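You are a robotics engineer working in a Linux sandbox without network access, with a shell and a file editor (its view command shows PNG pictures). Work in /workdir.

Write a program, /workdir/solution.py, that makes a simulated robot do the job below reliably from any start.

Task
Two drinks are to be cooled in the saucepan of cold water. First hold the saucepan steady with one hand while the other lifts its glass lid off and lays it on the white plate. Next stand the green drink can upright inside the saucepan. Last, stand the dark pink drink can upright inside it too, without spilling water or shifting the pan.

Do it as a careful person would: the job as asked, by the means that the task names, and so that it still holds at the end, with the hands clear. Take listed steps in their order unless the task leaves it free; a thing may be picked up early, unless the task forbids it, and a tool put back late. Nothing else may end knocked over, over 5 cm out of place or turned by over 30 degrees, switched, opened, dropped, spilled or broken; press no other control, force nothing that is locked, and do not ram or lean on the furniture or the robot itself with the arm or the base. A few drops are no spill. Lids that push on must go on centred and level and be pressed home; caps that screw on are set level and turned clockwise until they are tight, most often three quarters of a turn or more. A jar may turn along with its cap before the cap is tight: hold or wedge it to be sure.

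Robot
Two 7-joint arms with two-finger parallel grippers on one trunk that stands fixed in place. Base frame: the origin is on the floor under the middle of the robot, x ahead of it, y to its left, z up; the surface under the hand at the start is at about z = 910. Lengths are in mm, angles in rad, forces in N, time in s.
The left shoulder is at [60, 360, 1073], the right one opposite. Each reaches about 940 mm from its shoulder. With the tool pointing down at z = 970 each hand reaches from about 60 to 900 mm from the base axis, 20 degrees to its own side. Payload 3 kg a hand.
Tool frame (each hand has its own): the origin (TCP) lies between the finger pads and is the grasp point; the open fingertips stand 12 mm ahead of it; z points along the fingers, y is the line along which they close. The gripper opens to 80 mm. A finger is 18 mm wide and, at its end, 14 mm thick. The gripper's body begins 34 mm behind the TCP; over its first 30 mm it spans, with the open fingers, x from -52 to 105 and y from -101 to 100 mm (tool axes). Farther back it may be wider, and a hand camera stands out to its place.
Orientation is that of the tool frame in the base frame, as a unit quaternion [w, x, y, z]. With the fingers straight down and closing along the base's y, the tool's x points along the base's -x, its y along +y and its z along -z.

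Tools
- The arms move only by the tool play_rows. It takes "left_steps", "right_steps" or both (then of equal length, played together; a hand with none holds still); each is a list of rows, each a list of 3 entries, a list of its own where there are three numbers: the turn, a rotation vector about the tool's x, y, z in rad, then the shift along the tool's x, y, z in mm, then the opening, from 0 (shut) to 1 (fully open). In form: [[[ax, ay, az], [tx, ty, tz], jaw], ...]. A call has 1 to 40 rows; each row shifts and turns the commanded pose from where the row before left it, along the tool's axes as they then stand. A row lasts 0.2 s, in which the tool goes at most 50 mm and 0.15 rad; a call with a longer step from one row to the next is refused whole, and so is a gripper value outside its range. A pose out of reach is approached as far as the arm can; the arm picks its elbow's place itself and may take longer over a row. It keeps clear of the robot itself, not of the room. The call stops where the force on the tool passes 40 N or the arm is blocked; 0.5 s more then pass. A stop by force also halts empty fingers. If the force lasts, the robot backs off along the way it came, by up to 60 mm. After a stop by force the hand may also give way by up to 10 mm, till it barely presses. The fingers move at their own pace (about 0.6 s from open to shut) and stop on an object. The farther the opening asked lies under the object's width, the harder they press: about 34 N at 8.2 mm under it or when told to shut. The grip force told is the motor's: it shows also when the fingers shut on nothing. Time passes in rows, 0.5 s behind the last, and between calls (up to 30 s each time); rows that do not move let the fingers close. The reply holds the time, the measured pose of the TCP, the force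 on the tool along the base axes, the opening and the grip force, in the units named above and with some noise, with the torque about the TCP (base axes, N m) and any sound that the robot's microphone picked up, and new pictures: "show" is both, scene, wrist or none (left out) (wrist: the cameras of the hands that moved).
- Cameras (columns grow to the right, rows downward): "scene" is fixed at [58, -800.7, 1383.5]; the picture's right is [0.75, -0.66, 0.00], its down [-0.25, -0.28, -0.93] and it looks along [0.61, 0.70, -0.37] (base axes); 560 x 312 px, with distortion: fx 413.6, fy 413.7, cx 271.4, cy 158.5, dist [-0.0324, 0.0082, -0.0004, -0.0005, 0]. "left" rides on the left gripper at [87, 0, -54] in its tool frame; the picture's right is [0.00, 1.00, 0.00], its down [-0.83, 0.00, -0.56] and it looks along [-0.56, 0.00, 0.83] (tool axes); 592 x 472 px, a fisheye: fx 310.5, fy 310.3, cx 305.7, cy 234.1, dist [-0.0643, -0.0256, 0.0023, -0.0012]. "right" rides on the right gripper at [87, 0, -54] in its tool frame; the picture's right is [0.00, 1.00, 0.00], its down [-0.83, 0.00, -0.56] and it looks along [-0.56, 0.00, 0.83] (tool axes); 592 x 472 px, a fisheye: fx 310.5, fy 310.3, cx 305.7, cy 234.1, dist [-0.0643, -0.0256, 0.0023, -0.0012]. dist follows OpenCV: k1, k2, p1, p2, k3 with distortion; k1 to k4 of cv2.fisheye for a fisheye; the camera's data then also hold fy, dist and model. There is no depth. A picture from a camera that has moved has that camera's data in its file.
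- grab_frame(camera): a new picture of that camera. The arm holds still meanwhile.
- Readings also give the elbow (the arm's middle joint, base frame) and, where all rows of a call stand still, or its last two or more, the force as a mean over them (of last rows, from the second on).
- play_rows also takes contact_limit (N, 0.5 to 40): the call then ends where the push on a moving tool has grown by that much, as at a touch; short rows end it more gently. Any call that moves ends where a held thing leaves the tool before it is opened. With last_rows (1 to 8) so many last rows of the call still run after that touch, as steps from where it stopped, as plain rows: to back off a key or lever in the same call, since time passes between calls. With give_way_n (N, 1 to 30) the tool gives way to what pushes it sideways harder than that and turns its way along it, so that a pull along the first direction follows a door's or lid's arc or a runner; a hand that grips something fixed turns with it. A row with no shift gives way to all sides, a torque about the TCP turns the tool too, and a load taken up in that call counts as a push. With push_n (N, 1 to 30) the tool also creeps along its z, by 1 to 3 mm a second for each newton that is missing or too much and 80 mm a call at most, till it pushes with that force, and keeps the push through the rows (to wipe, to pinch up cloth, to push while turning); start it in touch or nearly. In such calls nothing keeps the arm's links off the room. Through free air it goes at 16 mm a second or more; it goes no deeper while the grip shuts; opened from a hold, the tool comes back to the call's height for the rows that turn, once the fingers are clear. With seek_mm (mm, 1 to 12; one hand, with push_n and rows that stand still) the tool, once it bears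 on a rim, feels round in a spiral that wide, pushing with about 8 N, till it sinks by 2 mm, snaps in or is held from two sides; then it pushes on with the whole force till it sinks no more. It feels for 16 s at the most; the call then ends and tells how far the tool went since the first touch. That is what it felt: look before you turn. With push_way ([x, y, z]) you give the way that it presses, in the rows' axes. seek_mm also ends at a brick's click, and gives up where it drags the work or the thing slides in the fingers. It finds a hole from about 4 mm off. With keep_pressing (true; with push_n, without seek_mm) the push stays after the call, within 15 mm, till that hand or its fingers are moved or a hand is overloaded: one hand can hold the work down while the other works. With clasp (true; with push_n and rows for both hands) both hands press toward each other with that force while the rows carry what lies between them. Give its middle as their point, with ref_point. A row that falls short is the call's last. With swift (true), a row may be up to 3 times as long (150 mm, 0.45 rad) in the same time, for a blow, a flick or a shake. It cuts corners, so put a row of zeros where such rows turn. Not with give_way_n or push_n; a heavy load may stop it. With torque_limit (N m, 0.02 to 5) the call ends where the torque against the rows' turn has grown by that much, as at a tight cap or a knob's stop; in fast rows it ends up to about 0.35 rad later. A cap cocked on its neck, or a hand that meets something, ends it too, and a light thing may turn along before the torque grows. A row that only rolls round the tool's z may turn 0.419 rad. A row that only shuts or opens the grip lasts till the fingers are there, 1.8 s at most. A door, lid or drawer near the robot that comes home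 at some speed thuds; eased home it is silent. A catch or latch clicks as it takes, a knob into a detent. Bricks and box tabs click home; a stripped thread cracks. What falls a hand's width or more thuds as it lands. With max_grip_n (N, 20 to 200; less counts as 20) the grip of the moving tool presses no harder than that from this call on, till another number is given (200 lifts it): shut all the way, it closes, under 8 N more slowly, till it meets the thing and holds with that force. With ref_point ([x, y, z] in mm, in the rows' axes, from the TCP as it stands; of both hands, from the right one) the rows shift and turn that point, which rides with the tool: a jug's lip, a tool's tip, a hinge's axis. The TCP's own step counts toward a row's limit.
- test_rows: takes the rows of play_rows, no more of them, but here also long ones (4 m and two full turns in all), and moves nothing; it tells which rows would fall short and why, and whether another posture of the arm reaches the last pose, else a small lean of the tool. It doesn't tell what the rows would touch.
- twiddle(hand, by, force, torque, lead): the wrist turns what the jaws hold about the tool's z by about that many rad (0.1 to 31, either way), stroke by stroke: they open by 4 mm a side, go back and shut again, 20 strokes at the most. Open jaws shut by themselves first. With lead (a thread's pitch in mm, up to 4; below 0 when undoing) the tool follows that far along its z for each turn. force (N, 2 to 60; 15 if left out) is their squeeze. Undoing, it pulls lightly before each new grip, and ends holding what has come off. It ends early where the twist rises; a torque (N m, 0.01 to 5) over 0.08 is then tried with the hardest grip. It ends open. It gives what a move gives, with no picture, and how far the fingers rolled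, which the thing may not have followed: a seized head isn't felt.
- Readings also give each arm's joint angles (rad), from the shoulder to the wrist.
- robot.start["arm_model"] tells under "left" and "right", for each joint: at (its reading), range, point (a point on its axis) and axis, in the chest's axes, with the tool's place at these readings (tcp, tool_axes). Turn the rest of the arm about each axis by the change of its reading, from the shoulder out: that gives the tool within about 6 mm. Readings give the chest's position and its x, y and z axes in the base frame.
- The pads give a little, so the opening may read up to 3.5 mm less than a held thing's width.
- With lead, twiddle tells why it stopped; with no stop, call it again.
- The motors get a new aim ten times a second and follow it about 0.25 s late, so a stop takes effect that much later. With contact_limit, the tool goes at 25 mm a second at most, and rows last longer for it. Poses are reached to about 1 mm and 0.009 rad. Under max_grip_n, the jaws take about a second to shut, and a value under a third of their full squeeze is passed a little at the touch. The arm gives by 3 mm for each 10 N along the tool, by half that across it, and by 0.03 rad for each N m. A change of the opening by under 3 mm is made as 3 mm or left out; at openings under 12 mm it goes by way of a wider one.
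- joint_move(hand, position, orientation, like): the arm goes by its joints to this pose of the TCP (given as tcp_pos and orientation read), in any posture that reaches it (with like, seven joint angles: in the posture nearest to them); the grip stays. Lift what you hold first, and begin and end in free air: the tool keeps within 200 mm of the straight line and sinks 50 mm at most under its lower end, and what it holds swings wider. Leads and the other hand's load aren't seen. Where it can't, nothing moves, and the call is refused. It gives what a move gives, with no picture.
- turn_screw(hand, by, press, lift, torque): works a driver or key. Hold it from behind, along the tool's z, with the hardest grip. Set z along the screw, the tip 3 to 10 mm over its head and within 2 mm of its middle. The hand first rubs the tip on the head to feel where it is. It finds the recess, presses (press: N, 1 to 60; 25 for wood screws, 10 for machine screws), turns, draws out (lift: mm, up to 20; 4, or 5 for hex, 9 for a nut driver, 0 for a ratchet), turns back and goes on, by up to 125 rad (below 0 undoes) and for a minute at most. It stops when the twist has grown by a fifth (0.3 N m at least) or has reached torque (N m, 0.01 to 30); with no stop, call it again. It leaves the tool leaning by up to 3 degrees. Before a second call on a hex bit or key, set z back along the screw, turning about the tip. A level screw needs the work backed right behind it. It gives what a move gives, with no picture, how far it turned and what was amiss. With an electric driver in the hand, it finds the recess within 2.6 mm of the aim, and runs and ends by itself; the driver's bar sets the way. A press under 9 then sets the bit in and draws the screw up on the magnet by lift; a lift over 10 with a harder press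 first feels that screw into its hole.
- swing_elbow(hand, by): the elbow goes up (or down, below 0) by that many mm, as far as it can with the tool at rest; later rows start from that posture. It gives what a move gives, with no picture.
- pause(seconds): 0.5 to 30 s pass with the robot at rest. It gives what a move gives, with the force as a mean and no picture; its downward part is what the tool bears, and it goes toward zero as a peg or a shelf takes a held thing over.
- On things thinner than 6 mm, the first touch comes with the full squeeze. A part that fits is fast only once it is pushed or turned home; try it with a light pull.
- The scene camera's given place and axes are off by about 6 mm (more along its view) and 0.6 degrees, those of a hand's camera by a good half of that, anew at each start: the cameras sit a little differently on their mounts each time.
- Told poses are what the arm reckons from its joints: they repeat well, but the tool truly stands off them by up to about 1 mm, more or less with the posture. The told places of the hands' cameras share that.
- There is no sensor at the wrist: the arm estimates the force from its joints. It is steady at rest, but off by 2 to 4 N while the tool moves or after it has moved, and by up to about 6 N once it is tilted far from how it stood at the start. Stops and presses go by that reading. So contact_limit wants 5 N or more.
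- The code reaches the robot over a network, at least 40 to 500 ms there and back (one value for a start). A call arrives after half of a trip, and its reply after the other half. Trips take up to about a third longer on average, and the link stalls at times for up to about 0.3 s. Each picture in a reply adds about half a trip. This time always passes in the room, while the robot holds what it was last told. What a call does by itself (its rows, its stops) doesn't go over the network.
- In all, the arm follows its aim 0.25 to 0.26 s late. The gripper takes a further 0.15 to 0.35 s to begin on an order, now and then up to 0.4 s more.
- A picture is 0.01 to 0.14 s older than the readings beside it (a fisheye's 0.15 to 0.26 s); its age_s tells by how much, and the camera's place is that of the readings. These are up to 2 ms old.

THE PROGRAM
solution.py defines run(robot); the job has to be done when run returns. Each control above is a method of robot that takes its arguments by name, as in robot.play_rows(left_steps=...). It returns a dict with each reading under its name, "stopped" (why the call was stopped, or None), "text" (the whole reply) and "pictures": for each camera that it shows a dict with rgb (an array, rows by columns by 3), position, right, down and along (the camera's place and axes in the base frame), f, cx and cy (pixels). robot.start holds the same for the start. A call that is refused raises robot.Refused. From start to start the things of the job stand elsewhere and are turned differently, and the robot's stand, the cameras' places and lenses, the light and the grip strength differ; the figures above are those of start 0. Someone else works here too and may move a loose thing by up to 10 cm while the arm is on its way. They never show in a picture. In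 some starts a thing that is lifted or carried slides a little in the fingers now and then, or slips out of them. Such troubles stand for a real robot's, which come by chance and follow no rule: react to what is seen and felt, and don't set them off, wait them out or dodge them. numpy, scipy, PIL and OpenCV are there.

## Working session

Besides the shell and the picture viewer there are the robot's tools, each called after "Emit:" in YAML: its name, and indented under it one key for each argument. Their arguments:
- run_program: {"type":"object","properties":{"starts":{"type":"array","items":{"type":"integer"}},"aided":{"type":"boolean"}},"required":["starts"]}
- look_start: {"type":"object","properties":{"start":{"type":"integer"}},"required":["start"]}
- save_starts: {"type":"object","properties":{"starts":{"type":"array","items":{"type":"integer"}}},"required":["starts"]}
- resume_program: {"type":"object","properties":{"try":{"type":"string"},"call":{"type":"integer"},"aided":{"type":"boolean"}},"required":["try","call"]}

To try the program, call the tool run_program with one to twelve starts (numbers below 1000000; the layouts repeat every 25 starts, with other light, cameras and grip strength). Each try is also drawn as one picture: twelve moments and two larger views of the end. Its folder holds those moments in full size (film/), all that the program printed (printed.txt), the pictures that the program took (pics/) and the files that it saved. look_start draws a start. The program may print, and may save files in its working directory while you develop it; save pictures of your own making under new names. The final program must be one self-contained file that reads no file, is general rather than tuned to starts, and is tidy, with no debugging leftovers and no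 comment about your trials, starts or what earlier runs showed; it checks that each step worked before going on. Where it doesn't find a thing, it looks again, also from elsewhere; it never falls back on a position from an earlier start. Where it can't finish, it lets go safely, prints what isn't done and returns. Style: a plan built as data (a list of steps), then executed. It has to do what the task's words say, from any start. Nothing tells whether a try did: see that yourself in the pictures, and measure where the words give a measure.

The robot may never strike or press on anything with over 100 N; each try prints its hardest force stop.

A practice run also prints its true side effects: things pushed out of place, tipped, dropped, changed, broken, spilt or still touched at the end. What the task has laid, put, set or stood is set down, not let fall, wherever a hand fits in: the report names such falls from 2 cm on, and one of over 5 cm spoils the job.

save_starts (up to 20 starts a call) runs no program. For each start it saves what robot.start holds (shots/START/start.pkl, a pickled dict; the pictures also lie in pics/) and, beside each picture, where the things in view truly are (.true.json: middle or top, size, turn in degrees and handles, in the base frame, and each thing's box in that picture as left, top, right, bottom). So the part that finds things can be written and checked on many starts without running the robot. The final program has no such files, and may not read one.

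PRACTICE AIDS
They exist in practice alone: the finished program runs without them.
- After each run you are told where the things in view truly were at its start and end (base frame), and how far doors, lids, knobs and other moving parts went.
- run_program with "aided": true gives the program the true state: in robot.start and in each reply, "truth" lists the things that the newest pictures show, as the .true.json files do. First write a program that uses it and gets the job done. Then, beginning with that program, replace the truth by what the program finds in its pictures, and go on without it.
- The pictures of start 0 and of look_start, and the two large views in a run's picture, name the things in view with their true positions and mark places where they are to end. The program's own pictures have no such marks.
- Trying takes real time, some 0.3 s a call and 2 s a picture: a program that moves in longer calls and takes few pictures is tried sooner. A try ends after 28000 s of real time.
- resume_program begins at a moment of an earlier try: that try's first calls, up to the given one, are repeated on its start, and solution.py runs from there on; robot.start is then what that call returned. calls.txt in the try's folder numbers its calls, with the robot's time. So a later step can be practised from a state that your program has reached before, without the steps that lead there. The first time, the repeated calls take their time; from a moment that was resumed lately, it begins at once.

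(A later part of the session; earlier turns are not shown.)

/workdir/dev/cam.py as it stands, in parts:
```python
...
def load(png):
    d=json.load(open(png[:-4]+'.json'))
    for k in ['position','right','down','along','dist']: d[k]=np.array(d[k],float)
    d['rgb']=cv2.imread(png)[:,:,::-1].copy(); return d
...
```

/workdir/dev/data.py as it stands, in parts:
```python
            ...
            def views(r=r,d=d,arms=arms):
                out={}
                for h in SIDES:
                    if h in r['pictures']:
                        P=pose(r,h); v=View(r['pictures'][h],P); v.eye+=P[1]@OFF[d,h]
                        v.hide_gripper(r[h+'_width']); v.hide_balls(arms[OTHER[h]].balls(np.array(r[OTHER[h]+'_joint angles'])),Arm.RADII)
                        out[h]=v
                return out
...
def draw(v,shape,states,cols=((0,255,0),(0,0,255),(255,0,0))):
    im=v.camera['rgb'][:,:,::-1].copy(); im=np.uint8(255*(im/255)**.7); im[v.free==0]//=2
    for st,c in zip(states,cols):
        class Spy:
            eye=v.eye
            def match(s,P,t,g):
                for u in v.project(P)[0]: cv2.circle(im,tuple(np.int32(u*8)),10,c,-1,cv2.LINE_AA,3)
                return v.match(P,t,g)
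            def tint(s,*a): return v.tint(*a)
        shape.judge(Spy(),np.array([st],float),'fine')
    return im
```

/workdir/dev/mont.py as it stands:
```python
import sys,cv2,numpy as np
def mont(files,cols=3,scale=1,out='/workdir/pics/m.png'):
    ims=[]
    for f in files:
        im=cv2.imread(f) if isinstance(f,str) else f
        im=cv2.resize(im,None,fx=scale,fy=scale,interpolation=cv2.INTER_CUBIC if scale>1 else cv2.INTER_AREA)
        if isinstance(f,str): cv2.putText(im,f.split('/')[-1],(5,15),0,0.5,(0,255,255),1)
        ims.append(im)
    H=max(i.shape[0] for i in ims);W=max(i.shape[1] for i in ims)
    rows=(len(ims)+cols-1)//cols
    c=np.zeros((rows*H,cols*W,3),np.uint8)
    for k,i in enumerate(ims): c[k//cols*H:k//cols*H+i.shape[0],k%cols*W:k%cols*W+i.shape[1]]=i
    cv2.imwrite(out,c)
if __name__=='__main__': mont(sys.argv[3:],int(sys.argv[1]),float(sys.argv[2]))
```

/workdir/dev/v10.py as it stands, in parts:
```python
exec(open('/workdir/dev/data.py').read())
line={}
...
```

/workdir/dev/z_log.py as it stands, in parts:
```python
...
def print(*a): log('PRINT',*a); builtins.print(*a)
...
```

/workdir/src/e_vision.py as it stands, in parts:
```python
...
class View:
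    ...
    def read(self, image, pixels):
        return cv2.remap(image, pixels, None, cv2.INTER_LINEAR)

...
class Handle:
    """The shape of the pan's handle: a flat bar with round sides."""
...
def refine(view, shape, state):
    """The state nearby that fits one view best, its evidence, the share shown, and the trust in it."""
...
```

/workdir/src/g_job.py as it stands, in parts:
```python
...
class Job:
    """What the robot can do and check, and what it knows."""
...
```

```bash
cd /workdir && grep -v ' travel ' runs/007_start2/log.txt | cut -c1-170 | sed 's/ \+/ /g' | awk 'NR<=22 || NR>=48'
```

```text
 2.5 draw_in l [547.1, 240.5, 1309.6] F [0.7, -0.1, -2.2] w 80.1 0.0 
 4.0 draw_in r [502.7, -271.6, 1309.6] F [0.0, 1.7, -1.2] w 80.1 0.1 
SEEK ('lid', True, Thing(foot=array([ 412. , -127.7, 996. ]), yaw=0.0))
SEEK ('plate', True, Thing(foot=array([555.1, 152. , 910. ]), yaw=0.0))
SEEK ('green can', True, Thing(foot=array([825.6, 98. , 910. ]), yaw=0.0))
SEEK ('pink can', True, Thing(foot=array([717.7, -54.3, 910. ]), yaw=0.0))
FIND_COUNTER (True, np.float64(270.3918352865235), np.float64(0.20556195070603958))
LOOK 1 find LID(412,-128)e2 PAN(412,-128,-89d)e2 PLA(555,151)e2 GRE(826,100)e2 PIN(717,-54)e1
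LOOK 1 find LID(412,-128)e2 PAN(412,-128,-89d)e2 PLA(555,152)e2 GRE(826,99)e1 PIN(717,-54)e1
PLAN_LID_MOVE right pan c0.4 lean29 sl0 cam-0.5 / left lid c0.5 lean0 sl0 cam0.0
LOOK 2 aim LID(413,-125)e1 PAN(413,-125,-90d)e1 PLA(557,153)e1 GRE(826,99)e1 PIN(716,-55)e2
 25.1 take r [413.5, -349.5, 1054.1] F [-0.4, 0.6, 1.5] w 80.1 0.0 
LOOK 3 aim LID(413,-125)e1 PAN(413,-125,-90d)e1 PLA(556,154)e2 GRE(826,99)e1 PIN(719,-51)e4
 28.2 take r [414.5, -316.2, 992.9] F [1.2, 0.5, 1.3] w 80.1 0.0 
LOOK 4 aim LID(412,-124)e3 pan(412,-124,-90d) PLA(556,154)e2 GRE(826,99)e1 PIN(715,-54)e3
PRINT Trying to hold the pan and lay its lid on the plate: the pan is not where it was.
 30.6 grip l [366.9, -8.8, 1335.9] F [0.7, -1.3, 0.6] w 80.1 0.1 
 31.9 grip r [414.6, -316.4, 993.2] F [1.1, 0.5, 1.3] w 80.1 0.0 
 35.2 release r [407.9, -365.0, 1162.4] F [-1.6, 1.9, -2.3] w 80.1 0.0 
LOOK 5 find LID(411,-123)e3 PAN(411,-123,-89d)e3 PLA(556,154)e2 GRE(826,99)e1 PIN(716,-56)e3
LOOK 5 find LID(411,-123)e3 PAN(411,-123,-89d)e3 PLA(556,154)e2 GRE(826,99)e1 PIN(716,-56)e2
PLAN_LID_MOVE right pan c0.5 lean33 sl-0 cam-0.5 / left lid c0.5 lean0 sl0 cam0.0
 88.5 take r [413.1, -342.5, 1053.5] F [-0.6, 0.1, 0.8] w 80.1 0.0 
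LOOK 15 aim LID(412,-124)e2 PAN(412,-124,-90d)e2 pla(556,152) gre(830,100) PIN(719,-51)e4
 91.8 take r [413.5, -307.3, 992.6] F [-0.5, 2.3, 0.1] w 80.1 0.0 
LOOK 16 aim LID(412,-124)e2 PAN(412,-124,99d)e2 pla(556,152) gre(830,100) PIN(716,-53)e2
PRINT Trying to hold the pan and lay its lid on the plate: the pan has moved.
 94.2 grip l [455.8, -81.6, 1298.5] F [0.4, 0.5, 0.2] w 80.1 0.0 
 95.4 grip r [413.5, -307.4, 992.8] F [-0.4, 2.3, 0.1] w 80.1 0.1 
 99.8 release r [424.6, -389.1, 1220.5] F [-1.0, 1.0, -0.5] w 80.1 0.0 
LOOK 17 find LID(412,-125)e1 PAN(412,-125,-90d)e2 PLA(556,149)e3 GRE(830,100)e4 PIN(718,-54)e1
LOOK 17 find LID(412,-125)e1 PAN(412,-125,-90d)e1 PLA(555,149)e4 GRE(830,100)e4 PIN(718,-54)e1
PLAN_LID_MOVE right pan c0.6 lean29 sl0 cam-0.5 / left lid c0.5 lean0 sl0 cam0.0
LOOK 18 aim LID(411,-124)e3 PAN(411,-124,-89d)e3 PLA(556,153)e2 gre(830,100) PIN(717,-54)e2
 109.6 take r [413.9, -377.5, 1058.7] F [-0.6, -0.6, 0.4] w 80.1 0.0 
LOOK 19 aim LID(410,-124)e3 PAN(410,-124,-89d)e2 PLA(558,155)e3 gre(830,100) PIN(719,-51)e4
 112.8 take r [415.5, -343.6, 997.8] F [-0.5, 1.8, 1.4] w 80.1 0.1 
LOOK 20 aim LID(410,-121)e5 PAN(410,-121,-89d)e5 PLA(558,155)e3 gre(830,100) PIN(719,-51)e5
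 114.8 take r [415.1, -340.9, 998.1] F [0.3, 1.9, 1.2] w 80.1 0.0 
 117.5 grip r [414.9, -340.7, 997.6] F [-0.2, 0.7, 0.4] w 24.6 19.0 
LOOK 21 aim LID(411,-125)e1 pan(410,-121,-89d) PLA(555,154)e3 gre(830,100) PIN(722,-52)e5
 121.4 take l [411.5, -125.3, 1111.3] F [0.7, -0.2, -0.3] w 80.1 0.1 
LOOK 22 aim LID(412,-126)e1 pan(410,-121,-89d) PLA(552,154)e5 gre(830,100) PIN(725,-50)e9
 124.6 take l [411.1, -126.5, 1042.0] F [0.6, 1.2, 0.9] w 80.1 0.1 
LOOK 23 aim LID(412,-126)e1 pan(410,-121,-89d) PLA(550,154)e7 gre(830,100) pin(725,-50)
 126.6 take l [411.2, -126.5, 1042.3] F [0.7, 1.1, 0.8] w 80.1 0.1 
 128.3 grip l [411.9, -126.2, 1042.1] F [-0.5, 1.4, 0.0] w 40.6 25.4 
 130.9 carry l [411.7, -125.8, 1069.4] F [0.3, 0.0, -4.3] w 40.6 25.2 
SLIDE_BETWEEN 0.0
 132.5 carry l [410.9, -126.2, 1074.9] F [0.6, -0.4, -5.4] w 40.6 24.9 
 135.9 carry l [551.1, 152.8, 1072.5] F [-0.6, 0.2, -2.9] w 40.6 25.1 
SLIDE_BETWEEN 0.5
LOOK 26 line_up lid(412,-126) pan(410,-121,-89d) PLA(555,152)e2 gre(830,100) PIN(725,-50)e9
 138.2 line_up l [555.8, 151.9, 1073.8] F [-0.2, 0.4, -3.5] w 40.6 25.2 
 143.1 lower l [554.6, 152.4, 982.3] F [-0.3, 0.0, -3.6] w 40.6 25.1 
 146.4 lower l [555.1, 152.5, 968.4] F [-0.3, -0.7, -2.0] w 40.6 25.5 STOP stopped in row 14 (left hand): the force 
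 148.0 grip l [555.2, 152.5, 968.4] F [0.1, -0.4, 1.0] w 80.1 0.1 
 151.5 release l [554.3, 153.0, 1165.4] F [0.1, -0.5, -2.6] w 80.1 0.1 
 155.2 grip r [414.6, -341.1, 997.5] F [-0.4, 1.8, -0.5] w 79.8 0.1 
 158.5 release r [415.0, -394.6, 1165.1] F [-0.6, -0.3, -0.7] w 79.8 0.0 
LOOK 27 find LID(552,153)e3 PAN(411,-126,-90d)e1 pla(555,152) gre(830,100) PIN(714,-54)e4
LOOK 27 find LID(553,153)e3 PAN(411,-126,-90d)e1 pla(555,152) gre(830,100) PIN(713,-56)e5
LOOK 28 find LID(553,153)e2 PAN(411,-127,-89d)e1 PLA(555,152)e2 GRE(830,100)e4 PIN(717,-53)e2
PLAN_CAN_MOVE left green can c4.5 lean57 sl0 cam-0.8
LOOK 29 aim LID(554,152)e2 PAN(412,-127,-89d)e1 pla(555,152) GRE(825,98)e1 PIN(719,-55)e1
 179.2 take l [765.7, 116.0, 1060.2] F [-0.7, -1.5, 1.0] w 80.1 0.0 
LOOK 30 aim LID(554,151)e2 PAN(412,-127,-89d)e0 pla(555,152) GRE(828,97)e2 PIN(718,-56)e1
 182.8 take l [825.0, 99.1, 1021.2] F [1.2, -3.0, 0.0] w 80.1 0.0 
LOOK 31 aim LID(554,151)e2 PAN(411,-128,-89d)e1 pla(555,152) GRE(826,98)e0 PIN(717,-55)e1
 184.9 take l [823.1, 98.1, 1021.9] F [1.3, -2.7, 0.0] w 80.1 0.0 
 186.4 grip l [822.8, 99.0, 1021.6] F [0.9, -2.8, -0.1] w 57.7 24.9 
 189.0 carry l [822.9, 98.6, 1049.6] F [1.1, -2.8, -4.2] w 57.7 25.3 
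SLIDE_BETWEEN 0.0
 192.8 carry l [733.8, 124.6, 1241.1] F [-0.6, -1.2, -4.5] w 57.7 24.5 
 196.5 carry l [428.8, -93.2, 1243.6] F [1.4, 1.3, -4.8] w 57.7 24.8 
SLIDE_BETWEEN 0.5
LOOK 34 line_up LID(554,152)e2 PAN(412,-127,-89d)e1 pla(555,152) gre(826,98) PIN(718,-54)e1
 198.9 line_up l [430.2, -91.9, 1241.1] F [0.3, 0.4, -3.5] w 57.7 24.9 
 208.6 lower l [429.3, -91.6, 1044.1] F [0.5, 0.3, -3.9] w 57.1 23.7 
 209.4 lower l [429.3, -91.9, 1042.1] F [0.3, 1.2, -3.8] w 57.1 23.0 
 212.7 lower l [429.7, -91.1, 1028.9] F [-0.8, -0.4, -3.9] w 57.1 23.5 STOP stopped in row 14 (left hand): the force 
 214.2 grip l [429.7, -91.1, 1028.9] F [-0.9, 0.4, -2.3] w 80.1 0.0 
 217.2 release l [413.0, -27.5, 1164.5] F [-0.9, 1.6, -3.3] w 80.1 0.0 
LOOK 35 find LID(554,151)e2 PAN(411,-127,-89d)e1 PLA(555,152)e2 GRE(430,-94)e1 PIN(717,-54)e2
LOOK 35 find LID(554,151)e2 PAN(411,-127,-89d)e1 PLA(555,152)e2 GRE(430,-94)e1 PIN(717,-54)e2
PLAN_CAN_MOVE right pink can c2.1 lean11 sl0 cam-0.2
LOOK 36 aim LID(555,152)e1 PAN(411,-127,-89d)e1 PLA(556,152)e1 GRE(431,-93)e1 PIN(718,-54)e1
 227.8 take r [705.8, -62.3, 1087.1] F [-0.5, 1.3, 1.4] w 79.8 0.0 
LOOK 37 aim LID(555,154)e1 PAN(411,-126,-89d)e1 PLA(560,153)e3 GRE(430,-94)e1 PIN(718,-55)e0
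 231.2 take r [718.7, -55.7, 1018.2] F [0.6, 1.8, 1.0] w 79.8 0.1 
LOOK 38 aim LID(554,154)e1 PAN(411,-126,-89d)e1 PLA(560,153)e3 GRE(431,-94)e0 PIN(718,-55)e1
 233.3 take r [717.0, -54.8, 1018.4] F [0.9, 1.2, 0.9] w 79.8 0.1 
 235.3 grip r [717.2, -55.1, 1018.4] F [1.2, 0.7, 0.8] w 58.0 25.5 
 237.9 carry r [717.6, -54.8, 1045.9] F [0.8, 1.7, -3.1] w 58.0 25.1 
SLIDE_BETWEEN 0.0
 241.1 carry r [717.1, -55.0, 1192.5] F [0.3, 2.0, -3.5] w 58.0 25.6 
 244.5 carry r [390.2, -156.8, 1191.1] F [1.0, 1.1, -4.6] w 58.0 24.9 
SLIDE_BETWEEN 0.5
LOOK 41 line_up LID(554,154)e2 PAN(412,-126,-89d)e1 pla(560,153) GRE(431,-94)e0 pin(718,-55)
 247.0 line_up r [392.5, -159.6, 1193.5] F [0.3, 1.8, -4.6] w 58.0 25.7 
 254.9 lower r [393.4, -158.0, 1038.1] F [-0.1, 0.7, -3.5] w 58.0 24.8 
 258.2 lower r [393.0, -158.6, 1023.5] F [-1.0, 1.6, -3.5] w 58.0 24.9 STOP stopped in row 14 (right hand): the forc 
 259.7 grip r [393.2, -158.5, 1023.5] F [-0.8, 0.3, -1.0] w 79.8 0.0 
 262.5 release r [384.7, -172.6, 1164.8] F [-0.2, 0.7, -0.3] w 79.8 0.0 
LOOK 42 find LID(554,154)e1 PAN(412,-126,-89d)e1 PLA(560,153)e3 GRE(430,-93)e1 PIN(394,-158)e0
LOOK 43 find LID(553,153)e2 PAN(412,-126,-89d)e1 PLA(560,153)e3 GRE(430,-95)e1 PIN(393,-158)e1
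LOOK 43 find LID(553,153)e2 PAN(412,-126,-89d)e1 PLA(560,153)e3 GRE(430,-95)e1 PIN(393,-158)e1
LOOK 43 find LID(553,153)e2 PAN(412,-126,-89d)e1 PLA(560,153)e3 GRE(430,-95)e2 PIN(393,-158)e1
PRINT Done: the lid lies on the plate and both cans stand in the pan.
```

```bash
cd /workdir && cat >> dev/data.py <<'E'
class Rob:
    def __init__(s,r): s.start=r
_jobs={}
def replay(d,i):
    """job whose hands show look i of run folder d"""
    if d not in _jobs: _jobs[d]=Job(Rob(pickle.load(open(f'runs/{d}/look00.pkl','rb'))))
    j=_jobs[d]; j.hands.readings=pickle.load(open(f'runs/{d}/look{i:02d}.pkl','rb')); return j
E
cat > dev/v8.py <<'E'
exec(open('/workdir/dev/data.py').read())
ims=[]
for i in (3,4,16):
    j=replay('007_start2',i); st=np.array([412,-126,910,np.radians(-89.3)])
    for v in j.views()[::-1]: ims.append(draw(v,Handle(),[st])); print(i,refine(v,Handle(),st))
mont(ims[::2]+ims[1::2],3,.9)
E
python3 dev/v8.py
```

```text
Traceback (most recent call last):
  File "/workdir/dev/v8.py", line 5, in <module>
    for v in j.views()[::-1]: ims.append(draw(v,Handle(),[st])); print(i,refine(v,Handle(),st))
                                         ~~~~^^^^^^^^^^^^^^^^^
  File "<string>", line 44, in draw
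  File "sol", line 788, in judge
  File "<string>", line 42, in match
  File "sol", line 699, in match
  File "sol", line 659, in edges
TypeError: ufunc 'ceil' not supported for the input types, and the inputs could not be safely coerced to any supported types according to the casting rule ''safe''
```

View /workdir/pics/m.png

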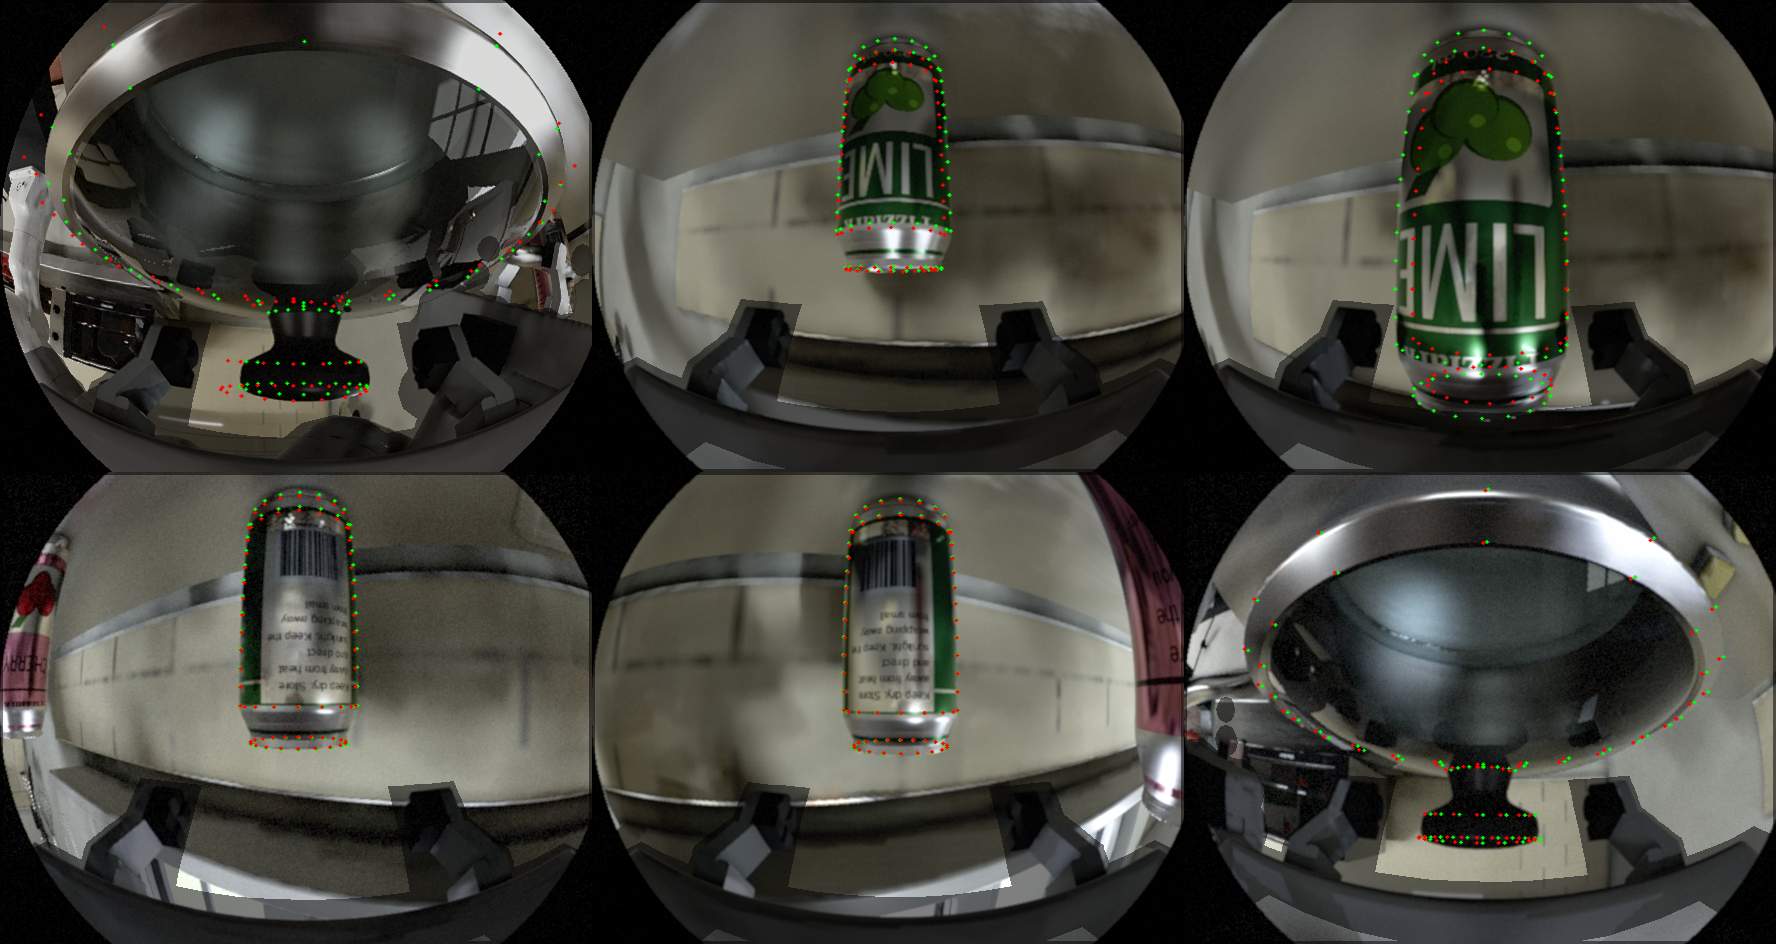

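```bash
cd /workdir && rm pics/m.png; sed -i "s/np.array(\[st\],float),'fine')/np.array([st],float),1)/" dev/data.py && sed -i 's/3,.9)/3,.7)/' dev/v8.py && python3 dev/v8.py
```

```text
3 (array([ 412.  , -126.  ,  910.  ,   -1.56]), np.float32(0.36043414), np.float32(1.0), np.float64(0.03722605503782666))
3 (array([ 412.  , -126.  ,  910.  ,   -1.58]), np.float32(0.26076812), np.float32(1.0), np.float64(0.005124060173347748))
4 (array([ 412.  , -126.  ,  910.  ,   -1.56]), np.float32(0.12244926), np.float32(1.0), np.float64(0.0022183678795500536))
4 (array([ 412.  , -126.  ,  910.  ,   -1.59]), np.float32(0.20036714), np.float32(0.825), np.float64(0.0023251120699142223))
16 (array([ 412.  , -126.  ,  910.  ,   -1.58]), np.float32(0.10557904), np.float32(0.95), np.float64(0.0015584970456016172))
16 (array([ 412.  , -126.  ,  910.  ,   -1.58]), np.float32(0.19512871), np.float32(0.75), np.float64(0.0033795877326115264))
```

View /workdir/pics/m.png

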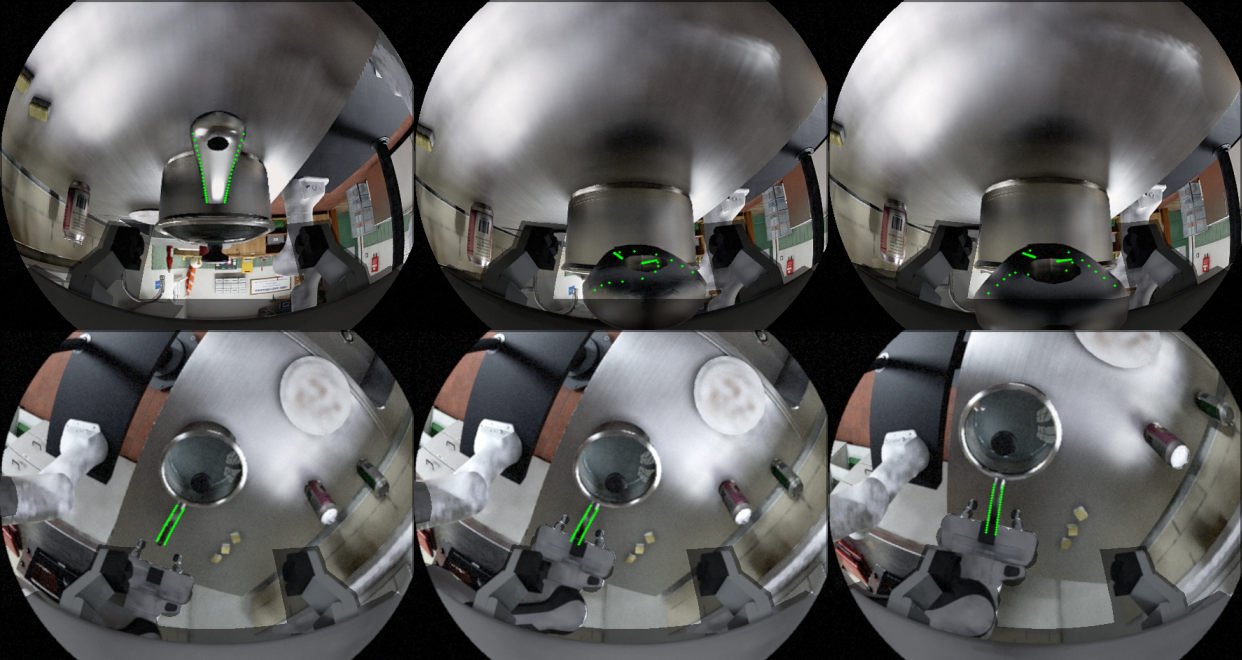

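```bash
cd /workdir && ls && wc -l src/* dev/* && cat src/a_head.py src/b_arm.py src/c_world.py
```

```text
dev
pics
runs
shots
solution.py
src
start0
summ.py
    107 src/a_head.py
    118 src/b_arm.py
    119 src/c_world.py
    264 src/d_plan.py
    329 src/e_vision.py
     95 src/f_hands.py
    302 src/g_job.py
     27 dev/base0.py
      4 dev/bt.py
     30 dev/cam.py
     52 dev/data.py
      3 dev/ed.py
   8105 dev/fing.pkl
     32 dev/kin0.py
     29 dev/lib.py
     11 dev/m1.py
      8 dev/m2.py
     51 dev/m3.py
     14 dev/m4.py
     14 dev/mont.py
      1 dev/off.pkl
     12 dev/resa.pkl
      9 dev/resb.pkl
     11 dev/t2.py
     11 dev/tplan.py
      9 dev/v1.py
     17 dev/v10.py
     16 dev/v2.py
     12 dev/v3.py
     24 dev/v4.py
     20 dev/v5.py
     25 dev/v6.py
     25 dev/v7.py
      6 dev/v7s.py
      6 dev/v8.py
     11 dev/v9.py
     50 dev/z_log.py
     52 dev/z_truth.py
  10031 total
"""Cool two drink cans in a saucepan of water.

One hand holds the pan by its handle while the other lays the lid on the plate;
then the green and the pink can are stood in the pan. Things are found by
fitting their outlines to the camera pictures, and moves are chosen among
sampled grasps with a model of both arms. Units: mm, rad, N, s; base frame.
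"""
from dataclasses import dataclass, replace
from typing import Callable

import cv2
import numpy as np
from scipy.spatial.transform import Rotation

SIDES = ("left", "right")
OTHER = {"left": "right", "right": "left"}
CANS = ("green can", "pink can")
MATE = dict(zip(CANS, CANS[::-1]))
UP = np.array([0.0, 0.0, 1.0])

# The counter; depths count from its front edge.
COUNTER_Z = 910.0
WALL_DEPTH = 622.0
SILL_DEPTH, SILL_Z = 555.0, 1142.0
FREE_Z = 1065.0  # nothing that stands on the counter reaches this high

# The things; heights count from a thing's foot.
PAN_RADIUS, PAN_INSIDE, PAN_HEIGHT, PAN_FLOOR = 89.0, 83.0, 91.0, 5.0
HANDLE_END, HANDLE_HEIGHT = 255.0, 83.0
LID_RADIUS, LID_SEAT, LID_ON_PLATE = 90.0, 86.0, 12.0
KNOB_RADIUS, KNOB_TOP = 20.0, 58.0
PLATE_RADIUS, PLATE_HEIGHT = 99.0, 20.0
CAN_RADIUS, CAN_HEIGHT = 29.0, 134.0
SLOT_OFFSET = 37.0  # from the pan's axis to the axis of a can in it

JAW_SPAN = 80.0


class Trouble(Exception):
    """A step did not go as planned."""


# ---------------------------------------------------------------- geometry

def heading(angle):
    """Level unit vectors at the given angles from the base's x."""
    angle = np.asarray(angle, float)
    return np.stack([np.cos(angle), np.sin(angle), np.zeros_like(angle)], -1)


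def bearing(vector):
    return np.arctan2(vector[..., 1], vector[..., 0])


def level_distance(a, b):
    return np.hypot(a[..., 0] - b[..., 0], a[..., 1] - b[..., 1])


def at_height(point, z):
    return point + (np.asarray(z) - point[..., 2])[..., None] * UP


def unit(vectors):
    return vectors / (np.linalg.norm(vectors, axis=-1, keepdims=True) + 1e-9)


def lattice(*spans):
    """All combinations of the given coordinates, as rows."""
    return np.stack(np.meshgrid(*spans, indexing="ij"), -1).reshape(-1, len(spans)).astype(float)


def handle_height(reach):
    """The height of the handle's middle at a distance from the pan's axis."""
    return HANDLE_HEIGHT + 0.16 * np.maximum(0, reach - 190)


def turned(axis, angle):
    """Rotation matrices about an axis."""
    return Rotation.from_rotvec(np.asarray(angle, float)[..., None] * axis).as_matrix()


def turn_between(start, end):
    """Rotation vectors, in base axes, that take one set of axes to another."""
    m = end @ np.swapaxes(start, -1, -2)
    skew = np.stack([m[..., 2, 1] - m[..., 1, 2], m[..., 0, 2] - m[..., 2, 0],
                     m[..., 1, 0] - m[..., 0, 1]], -1) / 2
    sine = np.linalg.norm(skew, axis=-1) + 1e-12
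    angle = np.arctan2(sine, (np.trace(m, axis1=-2, axis2=-1) - 1) / 2)
    return skew * (angle / sine)[..., None]


def tool_axes(azimuth, lean=0.0, roll=0.0):
    """Axes of a tool that points down, leant toward an azimuth and rolled about its z."""
    down = np.diag([-1.0, 1.0, -1.0])
    return turned(UP, azimuth) @ turned([0, -1, 0], lean) @ down @ turned(UP, roll)


def lifted(pose, height):
    return pose[0] + height * UP, pose[1]


def between(start, end, share):
    """The pose (position, axes) at a share of the straight way from one pose to another."""
    turn = Rotation.from_rotvec(share * turn_between(start[1], end[1])).as_matrix()
    return start[0] + share * (end[0] - start[0]), turn @ start[1]


# ---------------------------------------------------------------- the arms

class Arm:
    """Kinematics and bulk of one arm. Postures come in batches of shape (n, 7)."""

    # Modified Denavit-Hartenberg rows: length, offset, twist in quarter turns.
    LINKS = ((0, 0, 0), (0, 0, -1), (0, 316, 1), (82.5, 0, 1), (-82.5, 384, -1), (0, 0, 1), (88, 0, 1))
    TOOL_LENGTH = 207.0
    WRIST_REACH = 717.0
    STRAIGHT_ELBOW = 0.47
    # Balls that enclose the arm: frame (7 is the tool), x, y, z, radius. The last four are fingers.
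    BALLS = np.array(
        [(1, 0, -160, 0, 60), (2, 0, 0, -95, 60), (2, 45, 30, -40, 58), (2, 82, 55, 0, 58),
         (3, 0, 0, 55, 58), (3, -50, 45, 30, 58), (3, -82, 105, 0, 60), (4, 0, 0, -225, 58),
         (4, 0, 40, -180, 48), (4, 0, 78, -125, 34), (4, 0, 90, -65, 36), (4, 0, 80, 0, 52),
         (4, 0, 5, 0, 56), (5, 45, 5, 0, 52), (5, 88, 35, 0, 50), (5, 88, -15, 0, 48),
         (7, 0, 0, -137, 47), (7, 0, 62, -123, 30), (7, 0, -62, -123, 30),
         (7, 92, 0, -62, 20), (7, 60, 0, -78, 14), (7, -35, 0, -58, 24)]
        + [(7, 0, y, -58 + abs(y) / 20, 26) for y in range(-81, 82, 27)]
        + [(7, 0, y, -82, 32) for y in range(-78, 79, 39)]
        + [(7, 0, s * y, z, r) for s in (-1, 1) for y, z, r in ((48, 3, 10), (56, -20, 12))], float)
    RADII = BALLS[:, 4]
    BODY = np.arange(len(BALLS)) < len(BALLS) - 4

    def __init__(self, side, start):
        model = start["arm_model"][side]
        self.side = side
        self.shoulder = np.add(start["chest position"], model["point"][0])
        self.low, self.high = np.array(model["range"], float).T
        self.low[3] = self.STRAIGHT_ELBOW
        self.mirror = np.sign(model["axis"][0][2])
        self.signs = np.array([self.mirror, 1, self.mirror, -1, self.mirror, -1, self.mirror])

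    def frames(self, postures):
        """Origins (n, 8, 3) and axes (n, 8, 3, 3) of the seven links and the tool."""
        angles = postures * self.signs + [0, 0, 0, 0, 0, np.pi, 0]
        cos, sin = np.cos(angles).T[..., None], np.sin(angles).T[..., None]
        x, y, z = (np.tile(axis, (len(angles), 1)) for axis in np.eye(3))
        origin, origins, axes = self.shoulder, [], []
        for (length, offset, twist), c, s in zip(self.LINKS, cos, sin):
            if twist:
                y, z = twist * z, -twist * y
            origin = origin + length * x + offset * z
            x, y = c * x + s * y, c * y - s * x
            origins.append(origin)
            axes.append(np.stack([x, y, z], -1))
        origins.append(origin + self.TOOL_LENGTH * z)
        axes.append(np.stack([-x, -y, z], -1))
        return np.stack(origins, 1), np.stack(axes, 1)

    def pose(self, posture):
        origins, axes = self.frames(posture[None])
        return origins[0, 7], axes[0, 7]

    def balls(self, postures):
        """Centres of the enclosing balls, for postures of any leading shape."""
        origins, axes = self.frames(postures.reshape(-1, 7))
        frame = self.BALLS[:, 0].astype(int)
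        centres = origins[:, frame] + np.einsum("nbij,bj->nbi", axes[:, frame], self.BALLS[:, 1:4])
        return centres.reshape(postures.shape[:-1] + (len(frame), 3)).astype(np.float32)

    def may_reach(self, pose):
        """A quick test of poses against the arm's length alone."""
        offset = pose[0] - self.TOOL_LENGTH * pose[1][..., 2] - self.shoulder
        axial = (offset * pose[1][..., 2]).sum(-1)
        radial = np.sqrt(np.maximum((offset ** 2).sum(-1) - axial ** 2, 0))
        return np.hypot(axial, radial - self.LINKS[6][0]) < self.WRIST_REACH

    def solve(self, postures, pose, rounds):
        """Go to poses by the least joint motion, as the robot does: (postures, reached)."""
        for done in range(rounds + 1):
            origins, axes = self.frames(postures)
            error = np.hstack([(pose[0] - origins[:, 7]) / 1000, turn_between(axes[:, 7], pose[1])])
            if done == rounds:
                break
            spin = axes[:, :7, :, 2] * self.signs[:, None]
            columns = np.concatenate([np.cross(spin, origins[:, 7:] - origins[:, :7]) / 1000, spin], 2)
            gram = np.swapaxes(columns, 1, 2) @ columns + 2e-5 * np.eye(6)
            step = (columns @ np.linalg.solve(gram, error[..., None]))[..., 0]
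            step /= np.maximum(1, np.abs(step).max(1, keepdims=True) / 0.4)
            postures = np.clip(postures + step, self.low + 0.08, self.high - 0.08)
        return postures, np.linalg.norm(error, axis=1) < 1e-3

    def follow(self, postures, poses, steps=4):
        """Postures (n, m, 7) along straight legs through poses, and whether all were reached."""
        track, fine = [postures], np.ones(len(postures), bool)
        for start, end in zip(poses, poses[1:]):
            for step in range(1, steps + 1):
                postures, reached = self.solve(postures, between(start, end, step / steps), 4)
                fine &= reached
                track.append(postures)
        return np.stack(track, 1), fine

    def postures_at(self, pose, rng):
        """One posture, with a random place of the elbow, for each of many poses."""
        count = len(pose[0])
        direction = bearing(pose[0] - self.shoulder)
        seeds = np.tile([0.0, 0.4, 0.0, 1.6, 0.0, 1.1, 0.0], (count, 1))
        seeds[:, 2] = rng.normal(0, 0.6, count)
        seeds[:, 0] = self.mirror * direction - 0.8 * seeds[:, 2]
        roll = self.mirror * (direction + np.pi / 2 - bearing(pose[1][:, :, 1]))
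        middle = (self.low[6] + self.high[6]) / 2
        seeds[:, 6] = (roll - middle + np.pi) % (2 * np.pi) - np.pi + middle
        return self.solve(seeds, pose, 20)

    def strain(self, track):
        """A cost for tracks that come near joint limits or wind the joints a long way."""
        room = np.minimum(track - self.low, self.high - track).min((1, 2))
        travel = np.abs(np.diff(track, axis=1)).max(2).sum(1)
        return 6 * np.maximum(0, 0.35 - room) + 0.15 * travel


def ball_gap(centres, radii, others, other_radii):
    """The least gap from each set of balls (..., b, 3) to one other set (c, 3)."""
    squares = (centres ** 2).sum(-1)[..., None] + (others ** 2).sum(-1) - 2 * centres @ others.T
    return (np.sqrt(np.maximum(squares, 0)) - np.float32(radii[:, None] + other_radii)).min((-1, -2))


# ---------------------------------------------------------------- what is known of the room

# The bulk of a carried thing: radius, height, and how far it may slide down in the fingers.
LOADS = {"lid": (LID_RADIUS, 30, 12), **dict.fromkeys(CANS, (CAN_RADIUS, CAN_HEIGHT, 24))}


@dataclass
class Thing:
    foot: np.ndarray  # the middle of its underside
    yaw: float = 0.0  # where the pan's handle points


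def drums_of(name, thing):
    """Upright cylinders (x, y, radius, bottom, top, radius of the hollow) that enclose a thing."""
    if name == "pan":
        parts = [(0, PAN_RADIUS, 0, PAN_HEIGHT)]
        parts += [(reach, 13, HANDLE_HEIGHT - 7, handle_height(reach) + 7) for reach in np.arange(105, HANDLE_END, 20)]
    elif name == "lid":
        parts = [(0, LID_RADIUS, 0, 15), (0, 62, 0, 30), (0, KNOB_RADIUS, 0, KNOB_TOP)]
    elif name == "plate":
        parts = [(0, PLATE_RADIUS, 0, PLATE_HEIGHT)]
    else:
        parts = [(0, CAN_RADIUS, 0, CAN_HEIGHT - 10), (0, CAN_RADIUS - 4, 0, CAN_HEIGHT)]
    z = thing.foot[2]
    return [(*(thing.foot + reach * heading(thing.yaw))[:2], radius, z + bottom, z + top,
             PAN_INSIDE if (name, reach) == ("pan", 0) else -np.inf) for reach, radius, bottom, top in parts]


def balls_of(name, feet):
    """Centres and radii of balls that cover a can, or the lid's rim, at each of some places."""
    if name == "lid":
        offsets, radius = 86 * heading(np.arange(40) * np.pi / 20) + 9 * UP, 11.0
    else:
        offsets, radius = np.linspace(15 * UP, (CAN_HEIGHT - 18) * UP, 7), CAN_RADIUS + 4
    centres = np.float32(np.reshape(feet, (-1, 1, 3)) + offsets).reshape(-1, 3)
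    return centres, np.full(len(centres), radius)


def box_gap(across, above):
    """Signed distance to a solid, from the signed distances to two faces at right angles."""
    return np.hypot(np.maximum(across, 0), np.maximum(above, 0)) + np.minimum(np.maximum(across, above), 0)


class World:
    """The counter's front edge and the things on the counter, as last seen."""

    def __init__(self):
        self.things = {}
        self.inward = None  # level unit vector from the front edge toward the wall
        self.edge = None  # the front edge's distance from the base's origin

    def depth(self, points):
        return points @ self.inward - self.edge

    def sideways(self, points):
        """How far points lie along the counter beyond the outermost of the things."""
        along = np.cross(UP, self.inward)
        spread = [thing.foot @ along for thing in self.things.values()]
        return np.maximum(points @ along - max(spread), min(spread) - points @ along)

    def room_gap(self, centres, radii):
        """Gap from balls to the counter, the wall, the sill and the counter's unsurveyed ends."""
        depth, z = self.depth(centres), centres[..., 2]
        gaps = [z - COUNTER_Z, WALL_DEPTH - depth, box_gap(SILL_DEPTH - depth, SILL_Z - z),
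                box_gap(300 - depth, 270 - self.sideways(centres))]
        return np.minimum.reduce(gaps) - radii

    def thing_gap(self, names, centres, radius=0.0, half_height=0.0):
        """Gap from points, or from upright cylinders round them, to the named things."""
        gap = np.full(centres.shape[:-1], 1e3, np.float32)
        for name in names:
            for x, y, size, bottom, top, hollow in np.float32(drums_of(name, self.things[name])):
                distance = np.hypot(centres[..., 0] - x, centres[..., 1] - y)
                across = np.maximum(distance - size, hollow - distance) - radius
                above = np.maximum(centres[..., 2] - top, bottom - centres[..., 2]) - half_height
                gap = np.minimum(gap, box_gap(across, above))
        return gap

    def others(self, *names):
        return [name for name in self.things if name not in names]

    def arm_gap(self, balls, but=None):
        """The least gap from an arm to the room and to all things but one, for each posture."""
        gaps = np.minimum(self.room_gap(balls, Arm.RADII) - 10,
                          self.thing_gap(self.others(but), balls) - Arm.RADII)
        return gaps.min(-1)

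    def load_gap(self, name, feet, berth=0.0):
        """Gap from a carried thing, widened by a berth, to the wall and the other things."""
        radius, height, sag = LOADS[name]
        gap = self.thing_gap(self.others(name), feet + (height - sag) / 2 * UP, radius + berth, (height + sag) / 2)
        return np.minimum(gap, WALL_DEPTH - radius - self.depth(feet))

    def supposing(self, name, thing):
        """A copy of this world in which one thing is elsewhere."""
        world = World()
        world.inward, world.edge, world.things = self.inward, self.edge, {**self.things, name: thing}
        return world

    def apart(self, name, other):
        return level_distance(self.things[name].foot, self.things[other].foot)

    def covered(self):
        return self.things["lid"].foot[2] > COUNTER_Z + LID_SEAT / 2

    def in_pan(self, name):
        return self.apart(name, "pan") < PAN_INSIDE - 15

    def places_for(self, name):
        """Where a thing may go: the lid on the plate, a can in the pan across from the other one."""
        if name == "lid":
            return np.array([self.things["plate"].foot + LID_ON_PLATE * UP])
        floor, mate = self.things["pan"].foot + PAN_FLOOR * UP, MATE[name]
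        if not self.in_pan(mate):
            return floor + SLOT_OFFSET * heading(np.arange(12) * np.pi / 6)
        offset = (PAN_INSIDE + CAN_RADIUS - self.apart(mate, "pan")) / 2
        return floor + offset * heading([bearing(floor - self.things[mate].foot)])
```

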